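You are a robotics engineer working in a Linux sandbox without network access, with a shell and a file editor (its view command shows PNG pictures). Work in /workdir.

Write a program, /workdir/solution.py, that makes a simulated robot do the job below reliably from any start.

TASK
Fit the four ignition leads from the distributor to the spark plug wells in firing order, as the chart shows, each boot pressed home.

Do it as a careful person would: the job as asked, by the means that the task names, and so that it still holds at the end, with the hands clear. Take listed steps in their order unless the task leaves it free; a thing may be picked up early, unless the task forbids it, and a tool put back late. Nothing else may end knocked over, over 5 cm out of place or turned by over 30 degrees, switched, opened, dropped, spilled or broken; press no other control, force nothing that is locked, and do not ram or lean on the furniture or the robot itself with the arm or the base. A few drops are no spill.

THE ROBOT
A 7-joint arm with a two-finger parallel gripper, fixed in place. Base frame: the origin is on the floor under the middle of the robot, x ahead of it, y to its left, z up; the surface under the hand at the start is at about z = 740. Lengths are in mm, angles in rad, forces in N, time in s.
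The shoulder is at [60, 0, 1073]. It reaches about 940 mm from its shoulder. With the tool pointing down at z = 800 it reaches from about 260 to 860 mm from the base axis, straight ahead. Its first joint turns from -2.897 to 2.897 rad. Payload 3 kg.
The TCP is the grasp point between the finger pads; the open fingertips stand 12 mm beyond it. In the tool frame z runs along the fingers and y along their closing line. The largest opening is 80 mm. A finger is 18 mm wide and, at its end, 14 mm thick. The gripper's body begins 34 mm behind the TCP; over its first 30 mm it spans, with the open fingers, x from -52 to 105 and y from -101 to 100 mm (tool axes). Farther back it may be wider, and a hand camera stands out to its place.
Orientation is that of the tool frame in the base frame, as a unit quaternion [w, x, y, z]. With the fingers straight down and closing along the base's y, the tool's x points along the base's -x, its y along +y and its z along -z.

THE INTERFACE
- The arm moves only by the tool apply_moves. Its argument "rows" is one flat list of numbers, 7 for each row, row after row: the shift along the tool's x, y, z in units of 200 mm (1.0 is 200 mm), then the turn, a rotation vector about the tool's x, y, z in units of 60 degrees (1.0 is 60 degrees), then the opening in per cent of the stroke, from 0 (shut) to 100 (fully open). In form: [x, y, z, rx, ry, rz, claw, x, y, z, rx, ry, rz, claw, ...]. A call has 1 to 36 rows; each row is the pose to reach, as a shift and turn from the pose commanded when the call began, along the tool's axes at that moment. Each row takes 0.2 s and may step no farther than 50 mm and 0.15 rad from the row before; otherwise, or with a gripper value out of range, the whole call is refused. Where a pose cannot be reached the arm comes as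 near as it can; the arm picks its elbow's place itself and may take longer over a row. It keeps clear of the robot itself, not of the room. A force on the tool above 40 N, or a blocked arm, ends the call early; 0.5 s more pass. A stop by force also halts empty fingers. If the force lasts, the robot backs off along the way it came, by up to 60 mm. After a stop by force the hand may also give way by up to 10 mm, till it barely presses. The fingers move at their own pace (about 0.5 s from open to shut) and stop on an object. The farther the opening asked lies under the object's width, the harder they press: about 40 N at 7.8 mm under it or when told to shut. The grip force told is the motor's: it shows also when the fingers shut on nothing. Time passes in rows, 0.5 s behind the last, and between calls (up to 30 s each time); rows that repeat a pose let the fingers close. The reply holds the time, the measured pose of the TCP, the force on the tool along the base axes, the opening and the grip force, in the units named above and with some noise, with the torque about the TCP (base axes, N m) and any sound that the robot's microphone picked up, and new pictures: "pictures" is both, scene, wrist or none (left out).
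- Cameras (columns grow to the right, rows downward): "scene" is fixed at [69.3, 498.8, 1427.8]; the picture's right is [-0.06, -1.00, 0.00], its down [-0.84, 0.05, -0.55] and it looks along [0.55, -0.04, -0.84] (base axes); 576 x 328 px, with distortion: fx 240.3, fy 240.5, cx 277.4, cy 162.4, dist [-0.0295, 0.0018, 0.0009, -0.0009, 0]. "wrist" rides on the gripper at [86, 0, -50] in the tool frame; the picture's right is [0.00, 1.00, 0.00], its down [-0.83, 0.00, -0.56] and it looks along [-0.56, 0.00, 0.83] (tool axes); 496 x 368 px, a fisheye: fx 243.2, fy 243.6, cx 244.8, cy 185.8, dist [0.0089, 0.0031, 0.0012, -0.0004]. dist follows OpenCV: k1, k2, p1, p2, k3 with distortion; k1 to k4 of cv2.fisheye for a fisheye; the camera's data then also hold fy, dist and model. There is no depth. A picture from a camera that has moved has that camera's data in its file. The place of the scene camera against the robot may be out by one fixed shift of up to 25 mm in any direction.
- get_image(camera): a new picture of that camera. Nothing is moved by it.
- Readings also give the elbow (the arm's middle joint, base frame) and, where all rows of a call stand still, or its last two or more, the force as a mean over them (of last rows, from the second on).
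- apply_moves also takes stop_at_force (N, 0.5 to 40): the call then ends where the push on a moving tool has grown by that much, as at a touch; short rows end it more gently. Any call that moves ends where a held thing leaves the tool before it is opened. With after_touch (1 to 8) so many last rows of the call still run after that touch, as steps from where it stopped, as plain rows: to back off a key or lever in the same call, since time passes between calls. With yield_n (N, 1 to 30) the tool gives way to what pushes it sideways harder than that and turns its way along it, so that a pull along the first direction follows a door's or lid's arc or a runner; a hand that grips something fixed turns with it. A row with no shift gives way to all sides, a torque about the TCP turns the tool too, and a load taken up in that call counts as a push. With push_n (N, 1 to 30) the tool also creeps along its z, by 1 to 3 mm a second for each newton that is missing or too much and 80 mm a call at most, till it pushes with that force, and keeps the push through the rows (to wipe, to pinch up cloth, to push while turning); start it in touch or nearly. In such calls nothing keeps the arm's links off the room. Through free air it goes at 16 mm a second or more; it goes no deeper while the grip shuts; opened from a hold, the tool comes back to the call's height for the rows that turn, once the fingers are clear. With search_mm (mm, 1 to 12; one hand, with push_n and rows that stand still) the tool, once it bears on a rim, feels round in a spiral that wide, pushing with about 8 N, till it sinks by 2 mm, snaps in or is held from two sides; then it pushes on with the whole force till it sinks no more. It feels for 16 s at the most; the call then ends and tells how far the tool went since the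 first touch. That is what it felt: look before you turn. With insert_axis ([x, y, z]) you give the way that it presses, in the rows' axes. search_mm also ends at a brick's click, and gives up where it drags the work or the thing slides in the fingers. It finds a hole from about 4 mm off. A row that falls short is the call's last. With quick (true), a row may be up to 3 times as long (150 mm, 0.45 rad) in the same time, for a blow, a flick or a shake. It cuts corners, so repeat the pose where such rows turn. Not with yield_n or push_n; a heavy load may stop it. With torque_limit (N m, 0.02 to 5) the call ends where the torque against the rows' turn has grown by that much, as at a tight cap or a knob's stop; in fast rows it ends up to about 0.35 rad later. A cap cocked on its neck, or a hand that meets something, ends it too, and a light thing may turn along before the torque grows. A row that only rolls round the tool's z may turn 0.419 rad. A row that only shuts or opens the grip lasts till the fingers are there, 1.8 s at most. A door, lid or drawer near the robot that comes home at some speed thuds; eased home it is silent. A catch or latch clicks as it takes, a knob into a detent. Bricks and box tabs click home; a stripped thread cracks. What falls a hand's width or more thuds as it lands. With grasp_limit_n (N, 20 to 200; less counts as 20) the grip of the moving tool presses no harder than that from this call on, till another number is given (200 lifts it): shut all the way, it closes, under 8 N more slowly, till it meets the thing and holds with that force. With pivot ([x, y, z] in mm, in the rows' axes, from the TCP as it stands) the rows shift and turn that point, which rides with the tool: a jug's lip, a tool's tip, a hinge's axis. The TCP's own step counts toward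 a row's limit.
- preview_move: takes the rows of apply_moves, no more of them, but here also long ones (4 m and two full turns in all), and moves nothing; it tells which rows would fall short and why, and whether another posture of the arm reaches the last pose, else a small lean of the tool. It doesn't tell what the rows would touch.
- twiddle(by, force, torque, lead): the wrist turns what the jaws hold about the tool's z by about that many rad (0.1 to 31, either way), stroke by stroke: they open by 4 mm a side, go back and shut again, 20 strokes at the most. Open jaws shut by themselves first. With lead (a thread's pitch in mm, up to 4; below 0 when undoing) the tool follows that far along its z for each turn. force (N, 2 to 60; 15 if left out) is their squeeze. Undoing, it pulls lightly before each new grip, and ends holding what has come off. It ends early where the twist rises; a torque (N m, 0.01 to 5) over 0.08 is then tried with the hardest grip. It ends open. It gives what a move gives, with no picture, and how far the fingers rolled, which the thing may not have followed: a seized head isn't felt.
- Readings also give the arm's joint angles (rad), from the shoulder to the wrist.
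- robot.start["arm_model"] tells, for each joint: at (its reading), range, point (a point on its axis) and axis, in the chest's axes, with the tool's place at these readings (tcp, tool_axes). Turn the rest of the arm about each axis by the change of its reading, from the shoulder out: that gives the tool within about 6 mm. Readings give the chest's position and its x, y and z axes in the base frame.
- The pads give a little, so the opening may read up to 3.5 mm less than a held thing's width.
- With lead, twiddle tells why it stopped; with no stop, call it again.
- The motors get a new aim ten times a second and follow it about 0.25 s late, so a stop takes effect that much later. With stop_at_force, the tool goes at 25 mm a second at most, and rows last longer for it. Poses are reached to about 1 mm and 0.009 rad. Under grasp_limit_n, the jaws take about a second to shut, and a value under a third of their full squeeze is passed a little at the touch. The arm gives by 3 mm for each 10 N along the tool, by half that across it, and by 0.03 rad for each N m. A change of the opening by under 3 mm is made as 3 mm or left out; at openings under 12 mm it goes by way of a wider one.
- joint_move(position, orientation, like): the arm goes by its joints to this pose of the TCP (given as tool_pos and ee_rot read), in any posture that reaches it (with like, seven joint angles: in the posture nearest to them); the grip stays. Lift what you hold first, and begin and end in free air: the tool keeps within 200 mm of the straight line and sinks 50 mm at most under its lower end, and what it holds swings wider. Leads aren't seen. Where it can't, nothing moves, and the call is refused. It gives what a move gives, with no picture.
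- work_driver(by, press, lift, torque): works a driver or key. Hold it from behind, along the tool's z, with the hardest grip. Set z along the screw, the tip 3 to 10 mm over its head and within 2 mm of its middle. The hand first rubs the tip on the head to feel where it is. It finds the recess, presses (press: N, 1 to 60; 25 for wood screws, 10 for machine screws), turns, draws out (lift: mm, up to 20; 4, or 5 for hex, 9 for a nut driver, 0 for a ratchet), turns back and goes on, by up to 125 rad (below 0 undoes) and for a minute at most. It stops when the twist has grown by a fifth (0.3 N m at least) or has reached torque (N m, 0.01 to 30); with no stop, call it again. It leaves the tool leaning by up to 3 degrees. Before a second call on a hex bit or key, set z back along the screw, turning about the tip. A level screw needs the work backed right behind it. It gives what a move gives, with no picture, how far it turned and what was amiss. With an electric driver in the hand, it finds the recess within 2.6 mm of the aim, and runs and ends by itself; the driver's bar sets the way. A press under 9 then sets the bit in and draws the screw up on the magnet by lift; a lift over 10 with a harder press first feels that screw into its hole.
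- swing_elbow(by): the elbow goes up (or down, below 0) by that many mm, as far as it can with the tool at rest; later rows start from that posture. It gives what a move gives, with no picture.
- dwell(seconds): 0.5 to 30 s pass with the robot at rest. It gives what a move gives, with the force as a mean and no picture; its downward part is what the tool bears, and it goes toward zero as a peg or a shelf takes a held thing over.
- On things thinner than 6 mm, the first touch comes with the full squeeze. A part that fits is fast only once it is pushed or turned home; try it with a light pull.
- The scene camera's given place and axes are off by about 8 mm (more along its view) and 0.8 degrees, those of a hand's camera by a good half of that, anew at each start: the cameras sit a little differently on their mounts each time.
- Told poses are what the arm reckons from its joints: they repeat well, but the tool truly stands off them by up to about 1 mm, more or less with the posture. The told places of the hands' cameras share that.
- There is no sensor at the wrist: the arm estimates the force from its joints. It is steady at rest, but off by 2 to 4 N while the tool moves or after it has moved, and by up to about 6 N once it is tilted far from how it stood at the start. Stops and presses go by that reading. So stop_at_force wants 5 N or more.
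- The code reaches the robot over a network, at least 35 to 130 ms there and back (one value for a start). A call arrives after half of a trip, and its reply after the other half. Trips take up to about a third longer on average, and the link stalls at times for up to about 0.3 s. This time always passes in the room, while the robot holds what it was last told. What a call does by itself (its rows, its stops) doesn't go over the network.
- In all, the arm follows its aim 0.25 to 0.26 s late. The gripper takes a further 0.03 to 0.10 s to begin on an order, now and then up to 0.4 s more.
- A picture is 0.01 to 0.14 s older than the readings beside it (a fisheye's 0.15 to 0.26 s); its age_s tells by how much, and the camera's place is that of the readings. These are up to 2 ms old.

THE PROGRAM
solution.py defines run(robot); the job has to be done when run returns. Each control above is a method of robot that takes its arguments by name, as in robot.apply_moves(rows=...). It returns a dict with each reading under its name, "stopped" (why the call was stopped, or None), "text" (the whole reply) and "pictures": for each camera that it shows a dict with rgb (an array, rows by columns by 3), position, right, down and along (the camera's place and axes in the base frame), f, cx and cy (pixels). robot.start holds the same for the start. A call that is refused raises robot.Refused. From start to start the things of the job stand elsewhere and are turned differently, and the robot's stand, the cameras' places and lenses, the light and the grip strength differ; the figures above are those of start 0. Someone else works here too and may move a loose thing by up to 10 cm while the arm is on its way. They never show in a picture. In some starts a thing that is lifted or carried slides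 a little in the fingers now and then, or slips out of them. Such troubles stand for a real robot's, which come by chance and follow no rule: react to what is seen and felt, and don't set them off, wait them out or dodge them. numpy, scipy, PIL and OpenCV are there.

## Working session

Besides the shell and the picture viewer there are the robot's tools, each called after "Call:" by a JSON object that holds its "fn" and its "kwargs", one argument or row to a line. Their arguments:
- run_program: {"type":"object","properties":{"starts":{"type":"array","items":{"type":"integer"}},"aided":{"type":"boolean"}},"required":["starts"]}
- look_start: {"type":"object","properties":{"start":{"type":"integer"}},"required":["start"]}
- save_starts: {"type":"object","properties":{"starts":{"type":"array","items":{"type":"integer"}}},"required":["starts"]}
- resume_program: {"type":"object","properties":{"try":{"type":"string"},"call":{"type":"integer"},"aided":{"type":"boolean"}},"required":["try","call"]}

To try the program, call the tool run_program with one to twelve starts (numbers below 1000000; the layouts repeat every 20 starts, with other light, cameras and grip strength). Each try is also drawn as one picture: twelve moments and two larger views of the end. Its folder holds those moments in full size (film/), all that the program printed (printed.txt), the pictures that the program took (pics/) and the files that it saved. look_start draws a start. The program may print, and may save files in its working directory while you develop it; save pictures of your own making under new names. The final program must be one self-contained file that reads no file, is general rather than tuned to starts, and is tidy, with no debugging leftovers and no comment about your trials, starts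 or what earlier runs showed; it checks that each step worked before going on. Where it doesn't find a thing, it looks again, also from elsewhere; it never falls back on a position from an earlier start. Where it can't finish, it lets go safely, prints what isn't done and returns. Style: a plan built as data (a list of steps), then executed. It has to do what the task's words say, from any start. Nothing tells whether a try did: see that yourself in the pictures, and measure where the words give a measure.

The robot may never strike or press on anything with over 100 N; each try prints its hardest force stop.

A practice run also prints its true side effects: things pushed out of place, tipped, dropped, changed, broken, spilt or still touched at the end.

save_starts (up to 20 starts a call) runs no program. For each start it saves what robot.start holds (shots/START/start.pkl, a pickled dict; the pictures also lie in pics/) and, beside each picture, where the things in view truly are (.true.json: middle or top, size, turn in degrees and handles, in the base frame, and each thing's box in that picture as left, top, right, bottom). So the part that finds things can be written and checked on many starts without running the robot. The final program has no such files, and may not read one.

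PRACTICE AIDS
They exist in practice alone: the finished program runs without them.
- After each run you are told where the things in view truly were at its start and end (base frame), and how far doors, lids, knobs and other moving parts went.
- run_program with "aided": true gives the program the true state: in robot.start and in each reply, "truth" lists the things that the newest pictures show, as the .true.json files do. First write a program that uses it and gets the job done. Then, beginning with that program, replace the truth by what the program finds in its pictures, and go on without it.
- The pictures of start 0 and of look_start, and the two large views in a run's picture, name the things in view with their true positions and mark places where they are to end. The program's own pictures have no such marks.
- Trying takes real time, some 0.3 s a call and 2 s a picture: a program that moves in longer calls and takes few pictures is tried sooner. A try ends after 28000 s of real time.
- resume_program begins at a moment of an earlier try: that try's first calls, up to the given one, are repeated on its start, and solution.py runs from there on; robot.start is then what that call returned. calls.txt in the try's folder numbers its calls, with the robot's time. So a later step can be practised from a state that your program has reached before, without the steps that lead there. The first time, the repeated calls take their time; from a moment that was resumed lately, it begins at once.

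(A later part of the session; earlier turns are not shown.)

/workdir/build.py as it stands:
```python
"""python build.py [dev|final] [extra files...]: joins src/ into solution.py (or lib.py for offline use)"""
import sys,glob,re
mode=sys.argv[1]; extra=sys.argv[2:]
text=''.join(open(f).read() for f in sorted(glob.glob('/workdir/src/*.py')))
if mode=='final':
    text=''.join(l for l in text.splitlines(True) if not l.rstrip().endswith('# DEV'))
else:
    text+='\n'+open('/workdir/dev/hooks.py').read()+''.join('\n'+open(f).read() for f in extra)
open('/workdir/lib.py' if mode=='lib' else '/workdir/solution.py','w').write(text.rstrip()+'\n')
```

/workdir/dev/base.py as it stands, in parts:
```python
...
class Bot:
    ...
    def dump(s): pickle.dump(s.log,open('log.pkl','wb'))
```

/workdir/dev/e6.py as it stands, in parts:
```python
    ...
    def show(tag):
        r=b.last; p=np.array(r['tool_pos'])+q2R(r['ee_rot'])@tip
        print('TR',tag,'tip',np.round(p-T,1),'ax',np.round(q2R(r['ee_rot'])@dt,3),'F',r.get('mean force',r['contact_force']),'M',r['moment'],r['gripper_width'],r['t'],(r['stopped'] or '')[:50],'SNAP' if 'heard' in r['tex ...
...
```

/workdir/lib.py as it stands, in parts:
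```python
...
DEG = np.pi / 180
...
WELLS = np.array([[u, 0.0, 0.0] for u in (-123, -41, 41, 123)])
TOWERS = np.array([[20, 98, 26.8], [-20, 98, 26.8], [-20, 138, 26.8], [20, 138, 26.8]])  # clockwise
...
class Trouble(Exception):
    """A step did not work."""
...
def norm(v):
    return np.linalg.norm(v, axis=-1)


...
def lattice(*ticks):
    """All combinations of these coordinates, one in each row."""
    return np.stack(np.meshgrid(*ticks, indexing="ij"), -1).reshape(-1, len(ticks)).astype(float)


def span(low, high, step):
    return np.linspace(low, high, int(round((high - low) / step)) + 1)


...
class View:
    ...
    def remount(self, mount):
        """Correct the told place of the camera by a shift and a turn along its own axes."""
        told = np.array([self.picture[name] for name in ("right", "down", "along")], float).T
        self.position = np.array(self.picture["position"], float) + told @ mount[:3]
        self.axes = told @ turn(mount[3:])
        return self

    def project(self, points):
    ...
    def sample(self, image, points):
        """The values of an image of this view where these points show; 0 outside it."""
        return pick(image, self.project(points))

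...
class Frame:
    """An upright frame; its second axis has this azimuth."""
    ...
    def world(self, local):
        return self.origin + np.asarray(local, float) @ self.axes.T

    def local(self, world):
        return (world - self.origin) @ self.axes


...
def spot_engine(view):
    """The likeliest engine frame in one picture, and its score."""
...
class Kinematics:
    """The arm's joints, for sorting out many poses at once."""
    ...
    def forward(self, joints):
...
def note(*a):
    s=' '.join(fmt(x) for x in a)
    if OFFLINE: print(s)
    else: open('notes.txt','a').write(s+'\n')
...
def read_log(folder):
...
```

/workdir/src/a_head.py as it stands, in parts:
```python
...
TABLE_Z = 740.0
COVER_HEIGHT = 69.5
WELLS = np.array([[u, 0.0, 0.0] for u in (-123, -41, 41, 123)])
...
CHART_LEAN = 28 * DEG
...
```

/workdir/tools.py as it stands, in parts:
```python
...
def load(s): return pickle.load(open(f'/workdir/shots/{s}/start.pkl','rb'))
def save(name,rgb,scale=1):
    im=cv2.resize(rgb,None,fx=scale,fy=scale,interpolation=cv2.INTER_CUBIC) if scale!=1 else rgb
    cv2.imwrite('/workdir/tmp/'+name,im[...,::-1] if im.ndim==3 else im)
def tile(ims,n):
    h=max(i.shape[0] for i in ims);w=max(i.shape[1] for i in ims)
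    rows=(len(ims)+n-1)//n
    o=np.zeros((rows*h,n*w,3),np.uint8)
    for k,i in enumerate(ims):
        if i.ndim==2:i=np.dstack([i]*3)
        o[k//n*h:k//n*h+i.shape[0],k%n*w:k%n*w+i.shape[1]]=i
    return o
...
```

Call:
{"fn": "run_program", "kwargs": {
  "starts": [0,1,2,3,4,5,6,7,8,9],
  "aided": true
}}

```text
start 0: the program ran to its end; ended at 38 s after 35 calls; force stops 0; side effects: none; picture: runs/008_start0/film.png
truly, at the start (base frame, mm): ignition lead middle [193.0, 645.0, 744.0]; spark plug boot middle [80.0, 620.0, 749.0], turned -66.0 degrees; distributor boot middle [105.0, 581.0, 748.0], turned -67.0 degrees; ignition lead middle [165.0, 548.0, 744.0]; spark plug boot middle [55.0, 512.0, 749.0], turned -60.0 degrees; distributor boot middle [83.0, 475.0, 748.0], turned -60.0 degrees; ignition lead middle [439.0, 231.0, 789.0]; spark plug boot middle [376.0, 167.0, 750.0], turned -38.0 degrees; distributor boot middle [416.0, 143.0, 748.0], turned -38.0 degrees; ignition lead middle [591.0, 43.0, 744.0]; spark plug boot middle [476.0, 47.0, 749.0], turned -81.0 degrees; distributor boot middle [490.0, 3.0, 748.0], turned -81.0 degrees
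truly, at the end (base frame, mm): ignition lead middle [193.0, 645.0, 744.0]; spark plug boot middle [80.0, 620.0, 749.0], turned -66.0 degrees; distributor boot middle [105.0, 581.0, 748.0], turned -67.0 degrees; ignition lead middle [165.0, 548.0, 744.0]; spark plug boot middle [55.0, 512.0, 749.0], turned -60.0 degrees; distributor boot middle [83.0, 475.0, 748.0], turned -60.0 degrees; ignition lead middle [439.0, 231.0, 789.0]; spark plug boot middle [376.0, 167.0, 750.0], turned -38.0 degrees; distributor boot middle [416.0, 143.0, 748.0], turned -38.0 degrees; ignition lead middle [591.0, 43.0, 744.0]; spark plug boot middle [476.0, 47.0, 749.0], turned -81.0 degrees; distributor boot middle [490.0, 3.0, 748.0], turned -81.0 degrees

start 1: the program ran to its end; ended at 30 s after 31 calls; force stops 0; side effects: none; picture: runs/008_start1/film.png
truly, at the start (base frame, mm): ignition lead middle [161.0, 797.0, 747.0]; spark plug boot middle [63.0, 737.0, 757.0], turned -49.0 degrees; distributor boot middle [94.0, 713.0, 749.0], turned -50.0 degrees; ignition lead middle [106.0, 744.0, 745.0]; spark plug boot middle [55.0, 642.0, 749.0], turned -14.0 degrees; distributor boot middle [100.0, 635.0, 748.0], turned -16.0 degrees; ignition lead middle [513.0, 353.0, 744.0]; spark plug boot middle [439.0, 262.0, 749.0], turned -21.0 degrees; distributor boot middle [484.0, 252.0, 748.0], turned -21.0 degrees; ignition lead middle [680.0, 330.0, 744.0]; spark plug boot middle [627.0, 228.0, 749.0], turned -16.0 degrees; distributor boot middle [673.0, 222.0, 748.0], turned -16.0 degrees
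truly, at the end (base frame, mm): ignition lead middle [161.0, 797.0, 747.0]; spark plug boot middle [63.0, 737.0, 757.0], turned -49.0 degrees; distributor boot middle [94.0, 713.0, 749.0], turned -50.0 degrees; ignition lead middle [106.0, 744.0, 745.0]; spark plug boot middle [55.0, 642.0, 749.0], turned -14.0 degrees; distributor boot middle [100.0, 635.0, 748.0], turned -16.0 degrees; ignition lead middle [513.0, 353.0, 744.0]; spark plug boot middle [439.0, 262.0, 749.0], turned -21.0 degrees; distributor boot middle [484.0, 252.0, 748.0], turned -21.0 degrees; ignition lead middle [680.0, 330.0, 744.0]; spark plug boot middle [627.0, 228.0, 749.0], turned -16.0 degrees; distributor boot middle [673.0, 222.0, 748.0], turned -16.0 degrees

start 2: the program ran to its end; ended at 38 s after 35 calls; force stops 0; side effects: none; picture: runs/008_start2/film.png
truly, at the start (base frame, mm): ignition lead middle [600.0, 418.0, 744.0]; spark plug boot middle [489.0, 448.0, 749.0], turned -94.0 degrees; distributor boot middle [492.0, 402.0, 748.0], turned -94.0 degrees; ignition lead middle [686.0, 359.0, 744.0]; spark plug boot middle [579.0, 317.0, 749.0], turned -57.0 degrees; distributor boot middle [609.0, 282.0, 748.0], turned -57.0 degrees; ignition lead middle [505.0, -177.0, 751.0]; spark plug boot middle [402.0, -131.0, 749.0], turned -72.0 degrees; distributor boot middle [423.0, -172.0, 748.0], turned -72.0 degrees; ignition lead middle [576.0, -319.0, 744.0]; spark plug boot middle [461.0, -322.0, 749.0], turned -77.0 degrees; distributor boot middle [477.0, -365.0, 748.0], turned -77.0 degrees
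truly, at the end (base frame, mm): ignition lead middle [600.0, 418.0, 744.0]; spark plug boot middle [489.0, 448.0, 749.0], turned -94.0 degrees; distributor boot middle [492.0, 402.0, 748.0], turned -94.0 degrees; ignition lead middle [686.0, 359.0, 744.0]; spark plug boot middle [579.0, 317.0, 749.0], turned -57.0 degrees; distributor boot middle [609.0, 282.0, 748.0], turned -57.0 degrees; ignition lead middle [505.0, -177.0, 751.0]; spark plug boot middle [402.0, -131.0, 749.0], turned -72.0 degrees; distributor boot middle [423.0, -172.0, 748.0], turned -72.0 degrees; ignition lead middle [576.0, -319.0, 744.0]; spark plug boot middle [461.0, -322.0, 749.0], turned -77.0 degrees; distributor boot middle [477.0, -365.0, 748.0], turned -77.0 degrees

start 3: the program ran to its end; ended at 31 s after 31 calls; force stops 0; side effects: none; picture: runs/008_start3/film.png
truly, at the start (base frame, mm): ignition lead middle [175.0, 762.0, 744.0]; spark plug boot middle [61.0, 740.0, 749.0], turned -67.0 degrees; distributor boot middle [85.0, 700.0, 748.0], turned -67.0 degrees; ignition lead middle [231.0, 611.0, 744.0]; spark plug boot middle [136.0, 572.0, 749.0], turned -76.0 degrees; distributor boot middle [154.0, 529.0, 748.0], turned -75.0 degrees; ignition lead middle [515.0, 307.0, 744.0]; spark plug boot middle [425.0, 231.0, 749.0], turned -19.0 degrees; distributor boot middle [470.0, 223.0, 748.0], turned -19.0 degrees; ignition lead middle [685.0, 236.0, 744.0]; spark plug boot middle [579.0, 191.0, 749.0], turned -55.0 degrees; distributor boot middle [611.0, 156.0, 748.0], turned -55.0 degrees; firing order chart middle [652.0, 660.0, 873.0], turned -57.0 degrees
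truly, at the end (base frame, mm): ignition lead middle [175.0, 762.0, 744.0]; spark plug boot middle [61.0, 740.0, 749.0], turned -67.0 degrees; distributor boot middle [85.0, 700.0, 748.0], turned -67.0 degrees; ignition lead middle [231.0, 611.0, 744.0]; spark plug boot middle [136.0, 572.0, 749.0], turned -76.0 degrees; distributor boot middle [154.0, 529.0, 748.0], turned -75.0 degrees; ignition lead middle [515.0, 307.0, 744.0]; spark plug boot middle [425.0, 231.0, 749.0], turned -19.0 degrees; distributor boot middle [470.0, 223.0, 748.0], turned -19.0 degrees; ignition lead middle [685.0, 236.0, 744.0]; spark plug boot middle [579.0, 191.0, 749.0], turned -55.0 degrees; distributor boot middle [611.0, 156.0, 748.0], turned -55.0 degrees

start 4: the program ran to its end; ended at 30 s after 29 calls; force stops 0; side effects: none; picture: runs/008_start4/film.png
truly, at the start (base frame, mm): ignition lead middle [185.0, 728.0, 744.0]; spark plug boot middle [86.0, 668.0, 749.0], turned -48.0 degrees; distributor boot middle [122.0, 639.0, 748.0], turned -48.0 degrees; ignition lead middle [300.0, 634.0, 744.0]; spark plug boot middle [192.0, 620.0, 749.0], turned -82.0 degrees; distributor boot middle [205.0, 575.0, 748.0], turned -82.0 degrees; ignition lead middle [665.0, 289.0, 744.0]; spark plug boot middle [563.0, 236.0, 749.0], turned -51.0 degrees; distributor boot middle [597.0, 204.0, 748.0], turned -51.0 degrees; ignition lead middle [784.0, 253.0, 744.0]; spark plug boot middle [708.0, 166.0, 749.0], turned -30.0 degrees; distributor boot middle [751.0, 149.0, 748.0], turned -30.0 degrees
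truly, at the end (base frame, mm): ignition lead middle [185.0, 728.0, 744.0]; spark plug boot middle [86.0, 668.0, 749.0], turned -48.0 degrees; distributor boot middle [122.0, 639.0, 748.0], turned -48.0 degrees; ignition lead middle [300.0, 634.0, 744.0]; spark plug boot middle [192.0, 620.0, 749.0], turned -82.0 degrees; distributor boot middle [205.0, 575.0, 748.0], turned -82.0 degrees; ignition lead middle [665.0, 289.0, 744.0]; spark plug boot middle [563.0, 236.0, 749.0], turned -51.0 degrees; distributor boot middle [597.0, 204.0, 748.0], turned -51.0 degrees; ignition lead middle [784.0, 253.0, 744.0]; spark plug boot middle [708.0, 166.0, 749.0], turned -30.0 degrees; distributor boot middle [751.0, 149.0, 748.0], turned -30.0 degrees

start 5: the program ran to its end; ended at 31 s after 33 calls; force stops 0; side effects: none; picture: runs/008_start5/film.png
truly, at the start (base frame, mm): ignition lead middle [129.0, 776.0, 744.0]; spark plug boot middle [23.0, 731.0, 749.0], turned -56.0 degrees; distributor boot middle [54.0, 697.0, 748.0], turned -56.0 degrees; ignition lead middle [140.0, 658.0, 744.0]; spark plug boot middle [34.0, 611.0, 749.0], turned -55.0 degrees; distributor boot middle [66.0, 578.0, 748.0], turned -55.0 degrees; ignition lead middle [480.0, 318.0, 744.0]; spark plug boot middle [415.0, 220.0, 749.0], turned -13.0 degrees; distributor boot middle [461.0, 217.0, 748.0], turned -13.0 degrees; ignition lead middle [657.0, 338.0, 744.0]; spark plug boot middle [559.0, 278.0, 749.0], turned -48.0 degrees; distributor boot middle [595.0, 249.0, 748.0], turned -48.0 degrees
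truly, at the end (base frame, mm): ignition lead middle [129.0, 776.0, 744.0]; spark plug boot middle [23.0, 731.0, 749.0], turned -56.0 degrees; distributor boot middle [54.0, 697.0, 748.0], turned -56.0 degrees; ignition lead middle [140.0, 658.0, 744.0]; spark plug boot middle [34.0, 611.0, 749.0], turned -55.0 degrees; distributor boot middle [66.0, 578.0, 748.0], turned -55.0 degrees; ignition lead middle [480.0, 318.0, 744.0]; spark plug boot middle [415.0, 220.0, 749.0], turned -13.0 degrees; distributor boot middle [461.0, 217.0, 748.0], turned -13.0 degrees; ignition lead middle [657.0, 338.0, 744.0]; spark plug boot middle [559.0, 278.0, 749.0], turned -48.0 degrees; distributor boot middle [595.0, 249.0, 748.0], turned -48.0 degrees

start 6: the program ran to its end; ended at 37 s after 35 calls; force stops 0; side effects: none; picture: runs/008_start6/film.png
truly, at the start (base frame, mm): ignition lead middle [605.0, 427.0, 744.0]; spark plug boot middle [511.0, 493.0, 749.0], turned -114.0 degrees; distributor boot middle [499.0, 449.0, 748.0], turned -114.0 degrees; ignition lead middle [676.0, 291.0, 744.0]; spark plug boot middle [564.0, 319.0, 749.0], turned -93.0 degrees; distributor boot middle [569.0, 273.0, 748.0], turned -93.0 degrees; ignition lead middle [518.0, -143.0, 752.0]; spark plug boot middle [406.0, -121.0, 749.0], turned -88.0 degrees; distributor boot middle [413.0, -167.0, 748.0], turned -89.0 degrees; ignition lead middle [566.0, -256.0, 744.0]; spark plug boot middle [451.0, -262.0, 749.0], turned -76.0 degrees; distributor boot middle [469.0, -305.0, 748.0], turned -76.0 degrees
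truly, at the end (base frame, mm): ignition lead middle [605.0, 427.0, 744.0]; spark plug boot middle [511.0, 493.0, 749.0], turned -114.0 degrees; distributor boot middle [499.0, 449.0, 748.0], turned -114.0 degrees; ignition lead middle [676.0, 291.0, 744.0]; spark plug boot middle [564.0, 319.0, 749.0], turned -93.0 degrees; distributor boot middle [569.0, 273.0, 748.0], turned -93.0 degrees; ignition lead middle [518.0, -143.0, 752.0]; spark plug boot middle [406.0, -121.0, 749.0], turned -88.0 degrees; distributor boot middle [413.0, -167.0, 748.0], turned -89.0 degrees; ignition lead middle [566.0, -256.0, 744.0]; spark plug boot middle [451.0, -262.0, 749.0], turned -76.0 degrees; distributor boot middle [469.0, -305.0, 748.0], turned -76.0 degrees; firing order chart middle [886.0, -24.0, 873.0], turned -84.0 degrees

start 7: the program ran to its end; ended at 34 s after 35 calls; force stops 0; side effects: none; picture: runs/008_start7/film.png
truly, at the start (base frame, mm): ignition lead middle [176.0, 742.0, 744.0]; spark plug boot middle [87.0, 668.0, 749.0], turned -39.0 degrees; distributor boot middle [127.0, 644.0, 748.0], turned -39.0 degrees; ignition lead middle [209.0, 456.0, 790.0]; spark plug boot middle [119.0, 433.0, 750.0], turned -56.0 degrees; distributor boot middle [150.0, 398.0, 748.0], turned -58.0 degrees; ignition lead middle [484.0, 199.0, 744.0]; spark plug boot middle [400.0, 116.0, 749.0], turned -20.0 degrees; distributor boot middle [445.0, 107.0, 748.0], turned -20.0 degrees; ignition lead middle [677.0, 119.0, 744.0]; spark plug boot middle [567.0, 84.0, 749.0], turned -61.0 degrees; distributor boot middle [595.0, 47.0, 748.0], turned -61.0 degrees
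truly, at the end (base frame, mm): ignition lead middle [176.0, 742.0, 744.0]; spark plug boot middle [87.0, 668.0, 749.0], turned -39.0 degrees; distributor boot middle [127.0, 644.0, 748.0], turned -39.0 degrees; ignition lead middle [209.0, 456.0, 790.0]; spark plug boot middle [119.0, 433.0, 750.0], turned -56.0 degrees; distributor boot middle [150.0, 398.0, 748.0], turned -58.0 degrees; ignition lead middle [484.0, 199.0, 744.0]; spark plug boot middle [400.0, 116.0, 749.0], turned -20.0 degrees; distributor boot middle [445.0, 107.0, 748.0], turned -20.0 degrees; ignition lead middle [677.0, 119.0, 744.0]; spark plug boot middle [567.0, 84.0, 749.0], turned -61.0 degrees; distributor boot middle [595.0, 47.0, 748.0], turned -61.0 degrees

start 8: the program ran to its end; ended at 35 s after 35 calls; force stops 0; side effects: none; picture: runs/008_start8/film.png
truly, at the start (base frame, mm): ignition lead middle [114.0, 622.0, 744.0]; spark plug boot middle [18.0, 558.0, 749.0], turned -45.0 degrees; distributor boot middle [55.0, 530.0, 748.0], turned -45.0 degrees; ignition lead middle [194.0, 525.0, 744.0]; spark plug boot middle [92.0, 472.0, 749.0], turned -51.0 degrees; distributor boot middle [126.0, 440.0, 748.0], turned -51.0 degrees; ignition lead middle [671.0, 233.0, 744.0]; spark plug boot middle [555.0, 233.0, 749.0], turned -78.0 degrees; distributor boot middle [571.0, 189.0, 748.0], turned -78.0 degrees; ignition lead middle [658.0, 48.0, 744.0]; spark plug boot middle [546.0, 21.0, 749.0], turned -65.0 degrees; distributor boot middle [572.0, -18.0, 748.0], turned -65.0 degrees; firing order chart middle [515.0, 658.0, 873.0], turned -55.0 degrees
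truly, at the end (base frame, mm): ignition lead middle [114.0, 622.0, 744.0]; spark plug boot middle [18.0, 558.0, 749.0], turned -45.0 degrees; distributor boot middle [55.0, 530.0, 748.0], turned -45.0 degrees; ignition lead middle [194.0, 525.0, 744.0]; spark plug boot middle [92.0, 472.0, 749.0], turned -51.0 degrees; distributor boot middle [126.0, 440.0, 748.0], turned -51.0 degrees; ignition lead middle [671.0, 233.0, 744.0]; spark plug boot middle [555.0, 233.0, 749.0], turned -78.0 degrees; distributor boot middle [571.0, 189.0, 748.0], turned -78.0 degrees; ignition lead middle [658.0, 48.0, 744.0]; spark plug boot middle [546.0, 21.0, 749.0], turned -65.0 degrees; distributor boot middle [572.0, -18.0, 748.0], turned -65.0 degrees

start 9: the program ran to its end; ended at 38 s after 35 calls; force stops 0; side effects: none; picture: runs/008_start9/film.png
truly, at the start (base frame, mm): ignition lead middle [688.0, -27.0, 744.0]; spark plug boot middle [636.0, 76.0, 749.0], turned -142.0 degrees; distributor boot middle [604.0, 43.0, 748.0], turned -142.0 degrees; ignition lead middle [555.0, -109.0, 744.0]; spark plug boot middle [492.0, -27.0, 749.0], turned -149.0 degrees; distributor boot middle [456.0, -57.0, 748.0], turned -148.0 degrees; ignition lead middle [324.0, -474.0, 744.0]; spark plug boot middle [230.0, -403.0, 749.0], turned -101.0 degrees; distributor boot middle [227.0, -449.0, 748.0], turned -101.0 degrees; ignition lead middle [210.0, -561.0, 744.0]; spark plug boot middle [104.0, -516.0, 749.0], turned -102.0 degrees; distributor boot middle [101.0, -562.0, 748.0], turned -102.0 degrees
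truly, at the end (base frame, mm): ignition lead middle [688.0, -27.0, 744.0]; spark plug boot middle [636.0, 76.0, 749.0], turned -142.0 degrees; distributor boot middle [604.0, 43.0, 748.0], turned -142.0 degrees; ignition lead middle [555.0, -109.0, 744.0]; spark plug boot middle [492.0, -27.0, 749.0], turned -149.0 degrees; distributor boot middle [456.0, -57.0, 748.0], turned -148.0 degrees; ignition lead middle [324.0, -474.0, 744.0]; spark plug boot middle [230.0, -403.0, 749.0], turned -101.0 degrees; distributor boot middle [227.0, -449.0, 748.0], turned -101.0 degrees; ignition lead middle [210.0, -561.0, 744.0]; spark plug boot middle [104.0, -516.0, 749.0], turned -102.0 degrees; distributor boot middle [101.0, -562.0, 748.0], turned -102.0 degrees
```

```bash
cd /workdir; ls runs; cat runs/008_start0/notes.txt | cut -c1-200; grep -h preview runs/0{08,09,1*}_*/notes.txt
```

```text
002_start0
003_start0
004_start0
005_start0
006_start0
007_start0
008_start0
008_start1
008_start2
008_start3
008_start4
008_start5
008_start6
008_start7
008_start8
008_start9
   mv 1.20 [ 397.7  101.4 1118.2] err [0. 0. 0.] F [-0.2 -0.  -0. ] w 80.00 q [ 0.26 -0.65  0.03  2.56  0.02  1.23  0.28]  
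look [ -0.   33.6 254.1] clear [201.2] ease [1.19]
   mv 4.20 [ 384.   389.1 1063.6] err [ 0.03  0.06 -0.15] F [-0.6 -0.  -0.4] w 80.00 q [ 0.56  0.16  0.31  1.84 -0.    1.58  0.12]  
   pic 0 wrist over
engine [352.8 371.7 809.5] 45.50 0.91
look [-12.7  40.4 146.8] clear [106.5] ease [0.76]
   mv 8.10 [372.  409.4 956.3] err [0.07 0.59 0.31] F [-0.6 -0.2  0.4] w 80.00 q [0.59 0.08 0.28 2.28 0.19 0.83 1.17]  
   pic 1 wrist cal
look [ 0.  96.5 85.5] clear [6.16] ease [0.85]
   mv 11.80 [420.4 440.5 895. ] err [-0.5   0.36 -0.39] F [-0.8 -1.   0.5] w 80.00 q [ 0.62  0.75  0.33  1.45 -0.12  1.68  0.18]  
   pic 2 wrist cal
look [  0.    2.9 130.9] clear [117.9] ease [0.52]
   mv 14.80 [354.8 373.8 940.4] err [ 0.83 -0.66  0.63] F [-0.1 -0.9  1. ] w 80.00 q [ 0.5  -0.04  0.41  2.52  0.02  0.57  0.09]  
   pic 3 wrist cal
look [ 27.2  29.3 134.1] clear [97.6] ease [0.66]
   mv 17.90 [392.7 373.5 943.6] err [-0.91  0.19 -0.68] F [-0.6 -0.6  0.1] w 80.00 q [ 0.47  0.05  0.38  2.38 -0.04  0.72 -0.97]  
   pic 4 wrist cal
look [-19.5  28.6 125.9] clear [91.4] ease [0.57]
   mv 21.60 [358.9 405.8 935.4] err [-0.19  0.08  0.83] F [ 0.4 -1.5  0.3] w 80.00 q [ 0.55  0.04  0.43  2.46 -0.8   0.57 -1.42]  
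   pic 5 wrist cal
look [-187.   -24.3  153.1] clear [139.5] ease [0.91]
   mv 26.00 [202.4 485.4 962.6] err [0.44 0.06 0.61] F [-0.3 -0.8 -0.1] w 80.00 q [ 0.76  0.17  0.54  2.13 -0.09  1.13  0.07]  
   pic 6 wrist side
look [-386.4   37.5  154.6] clear [145.2] ease [0.46]
   mv 28.60 [103.4 669.3 964.1] err [-0.4  -0.09 -1.04] F [-0.9 -1.   0.6] w 80.00 q [ 1.22  0.88  0.5   1.04 -0.33  1.73  0.15]  
   pic 7 wrist side
look [  1.1 -68.8 154.7] clear [141.5] ease [0.63]
   mv 32.10 [305.3 321.8 964.2] err [-0.12 -0.75  0.32] F [-0.1 -1.2 -0.4] w 80.00 q [ 0.56 -0.08  0.35  2.41  0.03  1.16 -0.03]  
   pic 8 wrist side
look [191.7 -26.3 153.1] clear [139.5] ease [0.76]
   mv 34.60 [471.1 218.6 962.6] err [-0.57 -0.29  0.51] F [-0.5 -0.3  0.1] w 80.00 q [ 0.35  0.04  0.14  2.28 -0.01  1.08  0.01]  
   pic 9 wrist side
look [385.4  38.2 154.6] clear [151.] ease [0.89]
   mv 37.10 [654.4 128.9 964.1] err [ 0.05  0.34 -0.74] F [ 0.1 -1.  -0.4] w 80.00 q [ 0.2   0.56  0.02  1.5  -0.01  1.51  0.  ]  
   pic 10 wrist side
   pic 11 scene side
preview would fall short: row 3 (row 3: the arm is stretched; short by 7.0 mm and 0.105 rad; no clear posture reaches the last pose from here; it does with the tool turned by [0.454, -0.07, -0.244] rad about 
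preview would fall short: row 1 (row 1: the arm is stretched; short by 107.0 mm and 0.105 rad; no clear posture reaches the last pose from here)
preview would fall short: row 3 (row 3: the arm is stretched; short by 5.0 mm and 0.087 rad; no clear posture reaches the last pose from here; it does with the tool turned by [0.454, -0.07, -0.244] rad about 
preview would fall short: row 1 (row 1: the arm is stretched; short by 71.0 mm and 0.087 rad; no clear posture reaches the last pose from here)
preview would fall short: row 3 (row 3: the arm is stretched; short by 25.0 mm and 0.384 rad; no clear posture reaches the last pose from here; it does with the tool turned by [0.367, -0.367, 0.0] rad about t
preview would fall short: row 1 (row 1: the arm is stretched; short by 90.0 mm and 0.122 rad; no clear posture reaches the last pose from here)
preview would fall short: row 1 (row 1: the arm is stretched; short by 27.0 mm and 0.035 rad; no clear posture reaches the last pose from here; it does with the tool turned by [0.436, -0.244, -0.157] rad abou
preview would fall short: row 1 (row 1: the arm is stretched; short by 64.0 mm and 0.07 rad; no clear posture reaches the last pose from here)grep: runs/009_*/notes.txt: No such file or directory
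grep: runs/01*_*/notes.txt: No such file or directory
```

```bash
cd /workdir && cat >> src/c_engine.py <<'EOF'

def patch(view, image, centre, reach, step):
    """A square of the level plane round a point, as seen from above; rows go along x."""
    ticks = span(-reach, reach, step)
    points = (centre + lattice(ticks, ticks, [0])).reshape(len(ticks), len(ticks), 3)
    return view.sample(image, points), points


def find_ring(view, centre, is_well, reach):
    """The pixel at the middle of the well's or tower's ring near a point; None if it doesn't show."""
    step, size = 0.25, 18.0 if is_well else 7.0
    red, green, _ = np.moveaxis(view.colour, -1, 0)
    image, points = patch(view, red - green if is_well else green, centre, size + reach, step)
    if patch(view, view.seen, centre, size, 2)[0].mean() < 0.97:
        return None
    ticks = span(-size, size, step)
    radius = np.hypot(*np.meshgrid(ticks, ticks))
    if is_well:
        shapes = [(radius > 15) + 0.7 * ((radius > 7.5) & (radius < 10))]
    else:
        shapes = [(radius < 5.0) * np.where(radius > 3.5, 1.0, inner) for inner in (-0.4, 0.2, 1.0)]
    blur = 0.9 * norm(centre - view.position) / view.focal[0] / step
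    scores = np.max([cv2.matchTemplate(image, cv2.GaussianBlur(shape.astype(np.float32), (0, 0), blur),
                                       cv2.TM_CCOEFF_NORMED) for shape in shapes], 0)
    row, column = np.unravel_index(scores.argmax(), scores.shape)
    if scores.max() < 0.6 or min(row, column) == 0 or max(row, column) == len(scores) - 1:
        return None
    return view.project(points[row + len(ticks) // 2, column + len(ticks) // 2])


def calibrate(views, engine):
    """Fit the wrist camera's mount, the engine's frame and its eight sockets to several views."""
    nominal = np.concatenate([WELLS, TOWERS])

    def unpack(x):
        frame = Frame(engine.origin + x[6:9], engine.azimuth + x[9] / 200)
        return x[:6] / [1, 1, 1, 200, 200, 200], frame, frame.world(nominal + x[10:].reshape(-1, 3))

    def misfit(x):
        mount, _, sockets = unpack(x)
        errors = [view.remount(mount).project(sockets[index]) - pixel for view, index, pixel in sightings]
        return np.concatenate(errors + [x[:6] / 20, x[8:9] / 3, x[10:] / 1.5])

    x = np.zeros(10 + nominal.size)
    for reach, count in ((16, 4), (6, 8), (3, 8)):
        mount, _, sockets = unpack(x)
        sightings = [(view, index, find_ring(view.remount(mount), sockets[index], index < 4, reach))
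                     for view in views for index in range(count)]
        sightings = [sighting for sighting in sightings if sighting[2] is not None]
        fit = least_squares(misfit, x, loss="soft_l1", f_scale=0.6)
        x = fit.x
    errors = np.abs(misfit(x)[:2 * len(sightings)])
    note("calibrate", len(sightings), "rms", np.sqrt(np.mean(errors ** 2)), "max", errors.max(), "mount", x[:6], "z", unpack(x)[1].origin)  # DEV
    if len(sightings) < 20 or np.median(errors) > 1:
        raise Trouble("the engine does not show clearly enough")
    return unpack(x)

EOF
python build.py lib; cat > dev/t2.py <<'EOF'
import sys; sys.path.insert(0,'/workdir')
from tools import load,save,tile
from lib import *
ims=[];C={};loc=[]
for s in range(10):
    V=read_log(f'runs/008_start{s}'); f,_=spot_engine(V[0]); t=time.time()
    cal=[v for v in V if v.tag in('over','cal')]
    m,f,S=calibrate(cal,f); C[s]=(m,f.origin,f.azimuth,S)
    m2,f2,S2=calibrate([v for v in V if v.tool is not None],f)
    print(s,time.time()-t,f.azimuth/DEG); loc.append(f.local(S))
    if s in(0,6,7):
      for v in cal:
        ims+=[np.clip(patch(v,v.colour,p,20 if i<4 else 12,(20 if i<4 else 12)/40)[0]*1.5,0,255).astype(np.uint8) for i,p in enumerate(S)]
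print(np.mean(loc,0).round(2),np.std(loc,0).round(2))
pickle.dump(C,open('tmp/cal.pkl','wb'))
save('a.png',tile(ims,16))
EOF
python dev/t2.py
```

```text
calibrate 43 rms 0.14 max 0.35 mount [-4.69 -3.68 -3.52  0.74 -0.66 -0.94] z [350.3 363.8 809.5]
calibrate 59 rms 0.17 max 0.47 mount [-4.48 -3.79 -3.44  0.67 -0.84  0.49] z [350.  364.  809.5]
0 2.4751367568969727 45.38086467792153
calibrate 38 rms 0.11 max 0.33 mount [-2.54  2.86 -3.71  0.5  -0.06 -1.11] z [350.4 505.5 809.6]
calibrate 58 rms 0.13 max 0.42 mount [-2.24  2.85 -3.33  0.55 -0.34 -0.64] z [350.3 505.6 809.5]
1 2.032186985015869 45.08470768142732
calibrate 45 rms 0.15 max 0.41 mount [ 1.38  0.54  6.7  -0.29  0.91 -1.53] z [555.2   9.8 809.9]
calibrate 63 rms 0.16 max 0.44 mount [ 1.52  0.58  6.99 -0.28  0.7  -0.29] z [555.2  10.1 810. ]
2 2.238186836242676 360.388139043081
calibrate 40 rms 0.09 max 0.29 mount [-0.74  0.   -9.39 -0.48  1.33 -0.37] z [385.5 470.  809.9]
calibrate 61 rms 0.14 max 0.48 mount [-0.3   0.15 -9.18 -0.36  0.91  0.15] z [385.4 470.1 809.8]
3 2.1774680614471436 45.08794730151101
calibrate 36 rms 0.09 max 0.25 mount [-3.5 -1.1 10.5  0.3 -1.2  0.2] z [456.3 470.1 809. ]
calibrate 52 rms 0.11 max 0.29 mount [-3.4 -0.9 10.8  0.4 -1.3 -0.2] z [456.3 470.  809. ]
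4 1.9251315593719482 44.802822071236086
calibrate 48 rms 0.11 max 0.35 mount [ 1.86  0.57 -1.62 -0.46  0.14  0.86] z [314.5 470.3 809.7]
calibrate 68 rms 0.20 max 0.49 mount [ 2.41  0.58 -1.64 -0.44 -0.36  0.87] z [314.5 470.4 809.7]
5 2.3786561489105225 44.96270563185424
calibrate 45 rms 0.14 max 0.50 mount [ -1.   -0.5 -11.8  -0.9   3.7   1. ] z [554.9  60.2 809.8]
calibrate 65 rms 0.17 max 0.52 mount [ -0.6  -0.3 -11.6  -0.8   3.3   0.9] z [554.9  60.2 809.9]
6 2.391862392425537 -0.06789884750182947
calibrate 44 rms 0.14 max 0.37 mount [-5.54 -0.46  3.76  0.46  0.84  0.82] z [351.1 364.5 809.8]
calibrate 62 rms 0.15 max 0.38 mount [-5.47 -0.45  3.89  0.43  0.76  0.73] z [351.2 364.5 809.9]
7 2.4242475032806396 44.900517980862126
calibrate 46 rms 0.30 max 0.85 mount [-3.38  0.35  5.35 -0.45  0.28  2.43] z [349.2 364.  809.8]
calibrate 65 rms 0.31 max 0.86 mount [-2.85  0.71  5.32 -0.19 -0.14 -0.54] z [349.7 363.6 809.8]
8 2.257066488265991 44.03867399332772
calibrate 47 rms 0.18 max 0.50 mount [-1.95 -1.31 -8.28  0.58  2.03  0.76] z [ 434.5 -279.2  809.6]
calibrate 66 rms 0.17 max 0.50 mount [-1.85 -1.23 -8.41  0.65  1.94  0.44] z [ 434.4 -279.2  809.6]
9 2.4099202156066895 314.88067997610045
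[[-1.2307e+02 -1.0000e-02  2.1000e-01]
 [-4.0980e+01  1.2000e-01  2.2000e-01]
 [ 4.1030e+01 -4.0000e-02  2.4000e-01]
 [ 1.2293e+02  1.4000e-01  1.7000e-01]
 [ 2.0020e+01  9.7920e+01  2.6670e+01]
 [-2.0000e+01  9.7960e+01  2.6530e+01]
 [-1.9990e+01  1.3798e+02  2.6590e+01]
 [ 2.0050e+01  1.3794e+02  2.6630e+01]] [[0.09 0.03 0.15]
 [0.04 0.05 0.13]
 [0.04 0.04 0.12]
 [0.12 0.05 0.13]
 [0.06 0.06 0.08]
 [0.03 0.04 0.07]
 [0.03 0.05 0.13]
 [0.05 0.06 0.11]]
```

View /workdir/tmp/a.png

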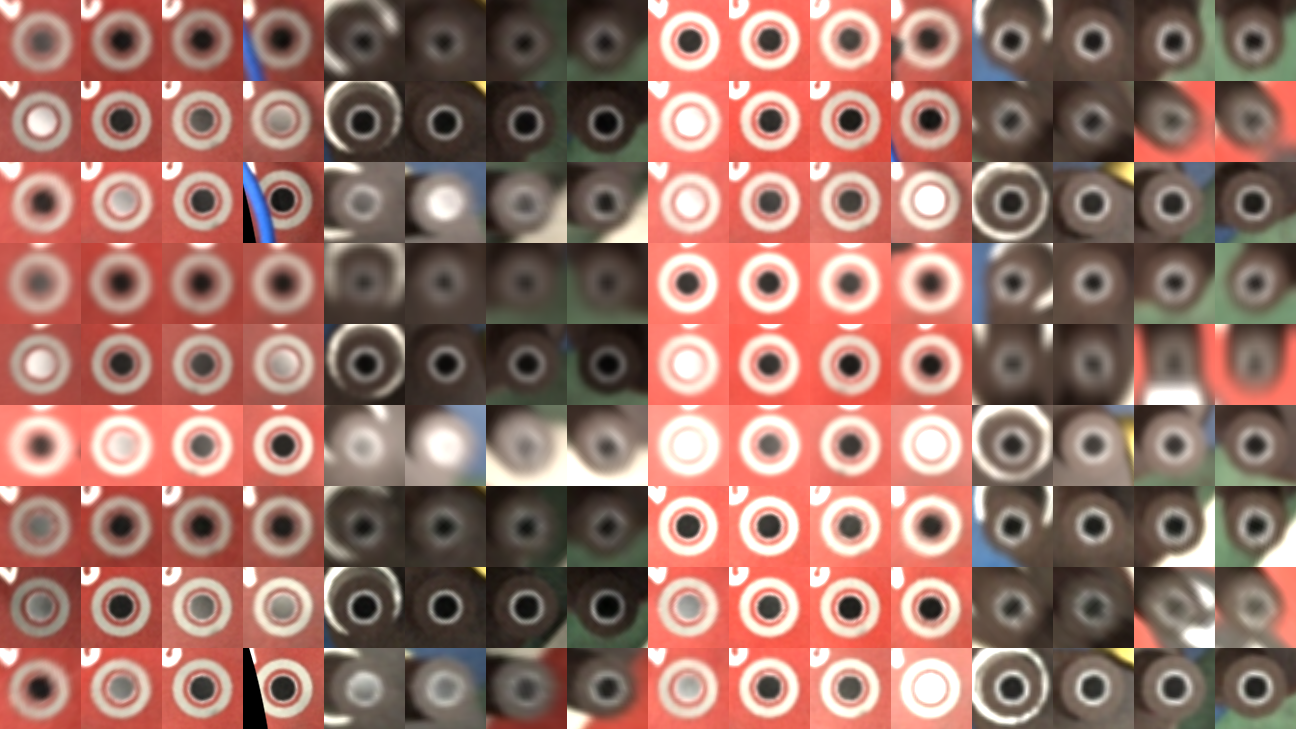

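```bash
cd /workdir && cat > dev/t3.py <<'EOF'
import sys,re; sys.path.insert(0,'/workdir')
from tools import load,save,tile
from lib import *
np.set_printoptions(suppress=True,precision=2,linewidth=200)
C=pickle.load(open('tmp/cal.pkl','rb'))
nominal=np.r_[WELLS,TOWERS-[0,0,.4]]
for s in range(10):
    V=read_log(f'runs/008_start{s}'); K=Kinematics(load(s))
    Q=[]
    for l in open(f'runs/008_start{s}/notes.txt'):
        if ' mv ' in l: q=np.array(re.search(r'q \[(.*?)\]',l).group(1).split(),float)
        if ' pic ' in l: Q.append(q)
    V=V[:-1]; _,_,P,A=K.forward(np.array(Q))
    m,f,S=calibrate(V,Frame(C[s][1],C[s][2])); C[s]=(m,f.origin,f.azimuth,S)
    obs=[(k,i,find_ring(v,S[i],i<4,3)) for k,v in enumerate(V) for i in range(8)]; obs=[o for o in obs if o[2] is not None]
    for wf,wq in((1e4,1e4),(1,1e4),(1e4,.15)):
        def res(x):
            W=Frame(f.origin+x[6:9],f.azimuth+x[9]/200).world(nominal); e=[]
            for v in V: v.remount(m+x[:6]/[1,1,1,200,200,200])
            for k,i,p in obs:
                w=W[i]-(np.cross(A[k],W[i]-P[k])*x[11:,None]/1000).sum(0)
                e.append((V[k].project(w)-V[k].middle)*(1+x[10]/100)+V[k].middle-p)
            return np.concatenate(e+[x[10:11]*wf*.1,x[11:]*wq])
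        r=least_squares(res,np.zeros(18)); print(s,'rms %.3f'%np.sqrt(np.mean(r.fun[:-8]**2)),'az %.2f'%((f.azimuth+r.x[9]/200)/DEG),f.origin+r.x[6:9],r.x[:3],r.x[10:])
pickle.dump(C,open('tmp/cal.pkl','wb'))
EOF
python dev/t3.py | grep -v calibrate
```

```text
0 rms 0.190 az 44.95 [350.01 364.01 809.75] [-0.04 -0.03 -0.27] [ 0.  0. -0.  0. -0.  0. -0. -0.]
0 rms 0.189 az 44.95 [350.01 364.01 809.73] [-0.05 -0.03 -0.48] [ 0.09 -0.   -0.   -0.   -0.    0.   -0.   -0.  ]
0 rms 0.143 az 44.97 [350.55 364.79 810.82] [ 0.1   0.46 -0.7 ] [-0.    0.01 -0.35 -0.26 -1.59  1.37 -0.01 -0.1 ]
1 rms 0.163 az 44.95 [350.37 505.58 809.64] [ 0.07 -0.19 -0.02] [ 0. -0. -0.  0. -0.  0. -0.  0.]
1 rms 0.157 az 44.95 [350.38 505.59 809.59] [ 0.03 -0.2  -0.58] [ 0.21  0.   -0.    0.   -0.    0.   -0.    0.  ]
1 rms 0.153 az 44.96 [350.4  505.93 809.65] [ 0.11 -0.31  0.17] [ 0.    0.   -0.57  0.16  0.28  0.15 -1.04 -0.11]
2 rms 0.179 az 360.02 [555.22  10.13 810.19] [ 0.01  0.03 -0.18] [ 0. -0. -0.  0. -0.  0. -0.  0.]
2 rms 0.174 az 360.02 [555.24  10.13 810.14] [-0.01 -0.01 -0.64] [ 0.2 -0.  -0.   0.  -0.   0.  -0.   0. ]
2 rms 0.152 az 360.07 [555.69  10.68 810.96] [ 0.13  0.17 -0.19] [ 0.    0.   -1.57  0.46  0.    1.01 -0.23  0.18]
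3 rms 0.176 az 44.93 [385.46 470.16 809.96] [ 0.03 -0.13 -0.12] [-0.  0. -0. -0. -0.  0. -0.  0.]
3 rms 0.176 az 44.93 [385.46 470.16 809.96] [ 0.03 -0.13 -0.11] [-0.  0. -0. -0. -0.  0. -0.  0.]
3 rms 0.164 az 44.85 [386.27 469.91 809.73] [ 0.03 -0.25  0.06] [-0.    0.01 -0.13 -1.45  0.19  0.32 -1.1   0.14]
4 rms 0.145 az 44.91 [456.36 470.05 809.21] [ 0.1   0.1  -0.17] [ 0.  0. -0. -0. -0. -0. -0. -0.]
4 rms 0.141 az 44.91 [456.37 470.06 809.17] [ 0.08  0.06 -0.6 ] [ 0.17 -0.   -0.   -0.   -0.   -0.   -0.   -0.  ]
4 rms 0.139 az 44.86 [457.05 469.9  809.81] [ 0.05  0.1  -0.15] [ 0.    0.   -0.81 -0.91 -0.23 -0.22  0.05 -0.24]
5 rms 0.219 az 44.96 [314.51 470.34 809.97] [ 0.   -0.11 -0.08] [ 0.  0. -0.  0. -0. -0. -0. -0.]
5 rms 0.219 az 44.96 [314.51 470.34 809.97] [ 0.   -0.11 -0.1 ] [ 0.01  0.   -0.    0.   -0.   -0.   -0.   -0.  ]
5 rms 0.185 az 44.98 [314.75 471.31 811.2 ] [ 0.2   0.3  -0.52] [-0.    0.03 -0.    0.62 -2.27 -0.24  0.8  -0.23]
6 rms 0.194 az -0.00 [554.93  60.19 810.13] [ 0.05 -0.11 -0.2 ] [ 0. -0. -0.  0. -0. -0. -0.  0.]
6 rms 0.194 az -0.00 [554.93  60.19 810.12] [ 0.04 -0.1  -0.3 ] [ 0.04  0.   -0.    0.   -0.   -0.   -0.    0.  ]
6 rms 0.177 az 0.02 [555.18  60.45 810.79] [ 0.08 -0.1  -0.18] [-0.    0.01 -1.41  0.57  0.06 -0.95  0.06  0.27]
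7 rms 0.172 az 44.96 [351.17 364.47 810.03] [ 0.06 -0.04 -0.01] [ 0. -0.  0. -0.  0.  0.  0.  0.]
7 rms 0.170 az 44.96 [351.17 364.47 810.  ] [ 0.04 -0.06 -0.27] [ 0.11 -0.    0.   -0.    0.    0.    0.    0.  ]
7 rms 0.163 az 44.89 [351.46 363.99 810.05] [ 0.01 -0.05 -0.05] [ 0.    0.01  0.21 -1.09 -0.14  0.16  0.76  0.2 ]
8 rms 0.347 az 44.90 [349.71 363.6  810.14] [ 0.01 -0.09 -0.34] [-0.  0. -0. -0. -0. -0. -0.  0.]
8 rms 0.347 az 44.90 [349.71 363.6  810.14] [ 0.02 -0.09 -0.27] [-0.03  0.   -0.   -0.   -0.   -0.   -0.    0.  ]
8 rms 0.205 az 44.86 [350.8  364.08 810.24] [ 0.17  0.36 -0.86] [-0.   -0.04  1.53 -0.79 -1.55 -1.76 -2.4   0.59]
9 rms 0.193 az 314.99 [ 434.43 -279.26  809.87] [ 0.03 -0.03 -0.22] [ 0. -0. -0.  0. -0.  0. -0. -0.]
9 rms 0.193 az 314.99 [ 434.43 -279.26  809.87] [ 0.02 -0.03 -0.25] [ 0.02  0.   -0.    0.   -0.    0.   -0.   -0.  ]
9 rms 0.147 az 315.03 [ 435.03 -279.42  809.89] [ 0.17  0.28 -0.37] [-0.    0.02  0.31  0.18 -0.34  0.37 -1.81 -0.01]
```

```bash
cd /workdir && sed -i 's/COVER_HEIGHT = 69.5/COVER_HEIGHT = 70.0/; s/26\.8/26.4/g' src/a_head.py && python build.py lib && cat > dev/data.py <<'EOF'
import sys,re,json; sys.path.insert(0,'/workdir')
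from tools import load,save,tile
from lib import *
np.set_printoptions(suppress=True,precision=2,linewidth=200)
CAL=pickle.load(open('/workdir/tmp/cal.pkl','rb'))
def survey(s):
    V=read_log(f'/workdir/runs/008_start{s}')[:-1]
    for v in V: v.remount(CAL[s][0])
    return V,Frame(CAL[s][1],CAL[s][2]),CAL[s][3]
def truth(s):
    out={}
    for c in('scene','wrist'):
        for t in json.load(open(f'/workdir/shots/{s}/pics/000_{c}.true.json'))['things']: out[tuple(t['centre'])]=t
    return list(out.values())
def dots(im,px,col,r=1,sc=1):
    for p in px.reshape(-1,2):
        if np.all(np.abs(p)<3000): cv2.circle(im,tuple(int(x) for x in ((p+.5)*sc-.5).round()),r,col,-1)
EOF
cat > dev/t4.py <<'EOF'
from data import *
ims=[]
for s in(0,3,6,8):
    V,f,S=survey(s); t=[t for t in truth(s) if 'chart' in t['name']]
    if not t: continue
    t=t[0]; print(t, f.local(np.array(t['centre'])),t['yaw']+90-f.azimuth/DEG)
    c=Frame(np.array([*t['centre'][:2],740.]),(t['yaw']+90)*DEG); c.origin=c.world([0,-96,0])
    g=lattice(span(320,-20,-1),span(-240,240,1)).reshape(341,481,2)
    P=c.world(np.stack([g[...,1],g[...,0]*np.sin(CHART_LEAN),g[...,0]*np.cos(CHART_LEAN)],-1))
    for k in(0,3,6,9):
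        im=V[k].sample(V[k].colour,P).astype(np.uint8); im[::20,::4]=0; im[::4,::20]=0; ims.append(im)
save('a.png',tile(ims,4))
for s in range(20):
    for t in truth(s):
        if 'chart' in t['name']: print(s,t['centre'],t['yaw'],t['size'])
EOF
python dev/t4.py
```

```text
{'name': 'firing order chart', 'centre': [652.0, 660.0, 873.0], 'size': [420.0, 193.0, 265.0], 'yaw': -57.0, 'tilt': 0, 'foot_top_z': [740.0, 1005.0], 'box': [256, 145, 521, 364]} [ 53.8  322.81  63.17] -11.92188616359168Traceback (most recent call last):
  File "/workdir/dev/t4.py", line 11, in <module>
    im=V[k].sample(V[k].colour,P).astype(np.uint8); im[::20,::4]=0; im[::4,::20]=0; ims.append(im)
       ~^^^
IndexError: list index out of range
```

View /workdir/tmp/a.png

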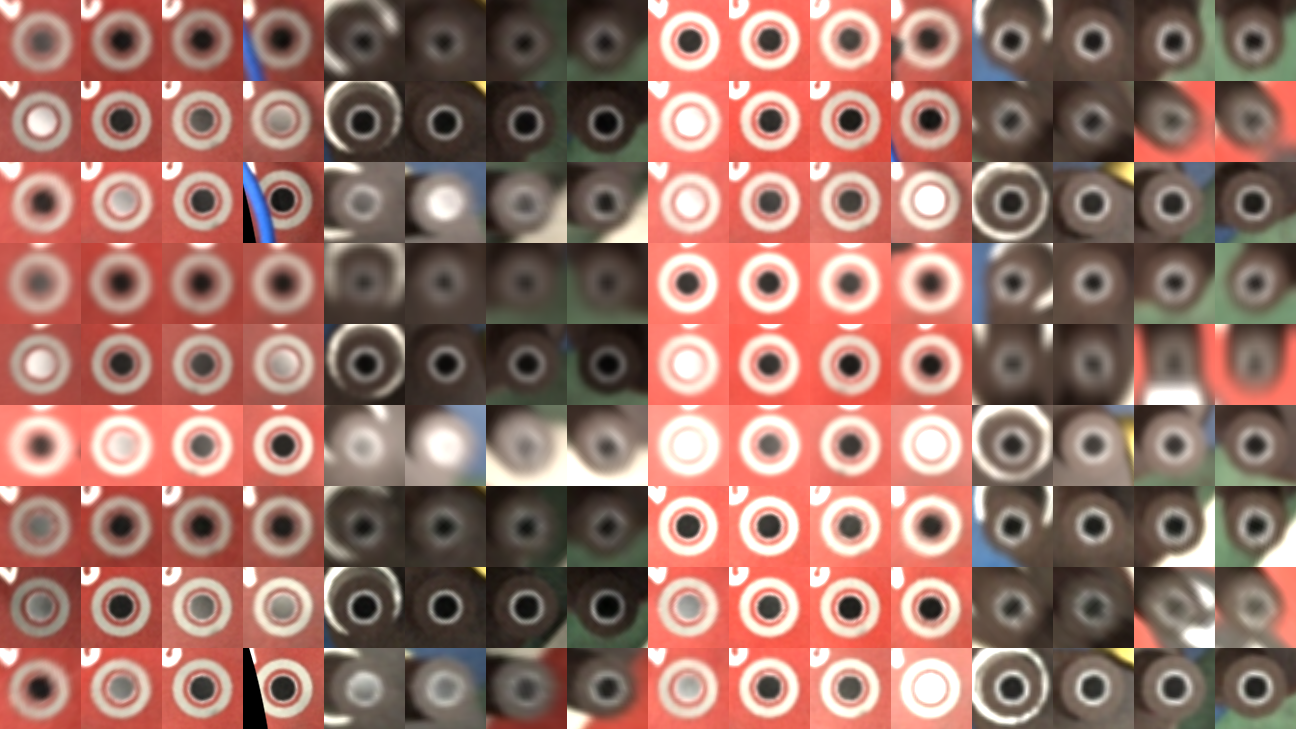

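```bash
cd /workdir && sed -i 's/for k in(0,3,6,9)/for k in(0,3,6)/; s/tile(ims,4)/tile(ims,3)/' dev/t4.py && python dev/t4.py
```

```text
{'name': 'firing order chart', 'centre': [652.0, 660.0, 873.0], 'size': [420.0, 193.0, 265.0], 'yaw': -57.0, 'tilt': 0, 'foot_top_z': [740.0, 1005.0], 'box': [256, 145, 521, 364]} [ 53.8  322.81  63.17] -11.92188616359168
{'name': 'firing order chart', 'centre': [515.0, 658.0, 873.0], 'size': [420.0, 193.0, 265.0], 'yaw': -55.0, 'tilt': 0, 'foot_top_z': [740.0, 1005.0], 'box': [244, 139, 499, 372]} [-91.86 324.89  63.18] -9.896544896849356
3 [652.0, 660.0, 873.0] -57.0 [420.0, 193.0, 265.0]
8 [515.0, 658.0, 873.0] -55.0 [420.0, 193.0, 265.0]
16 [578.0, 598.0, 873.0] -38.0 [420.0, 193.0, 265.0]
```

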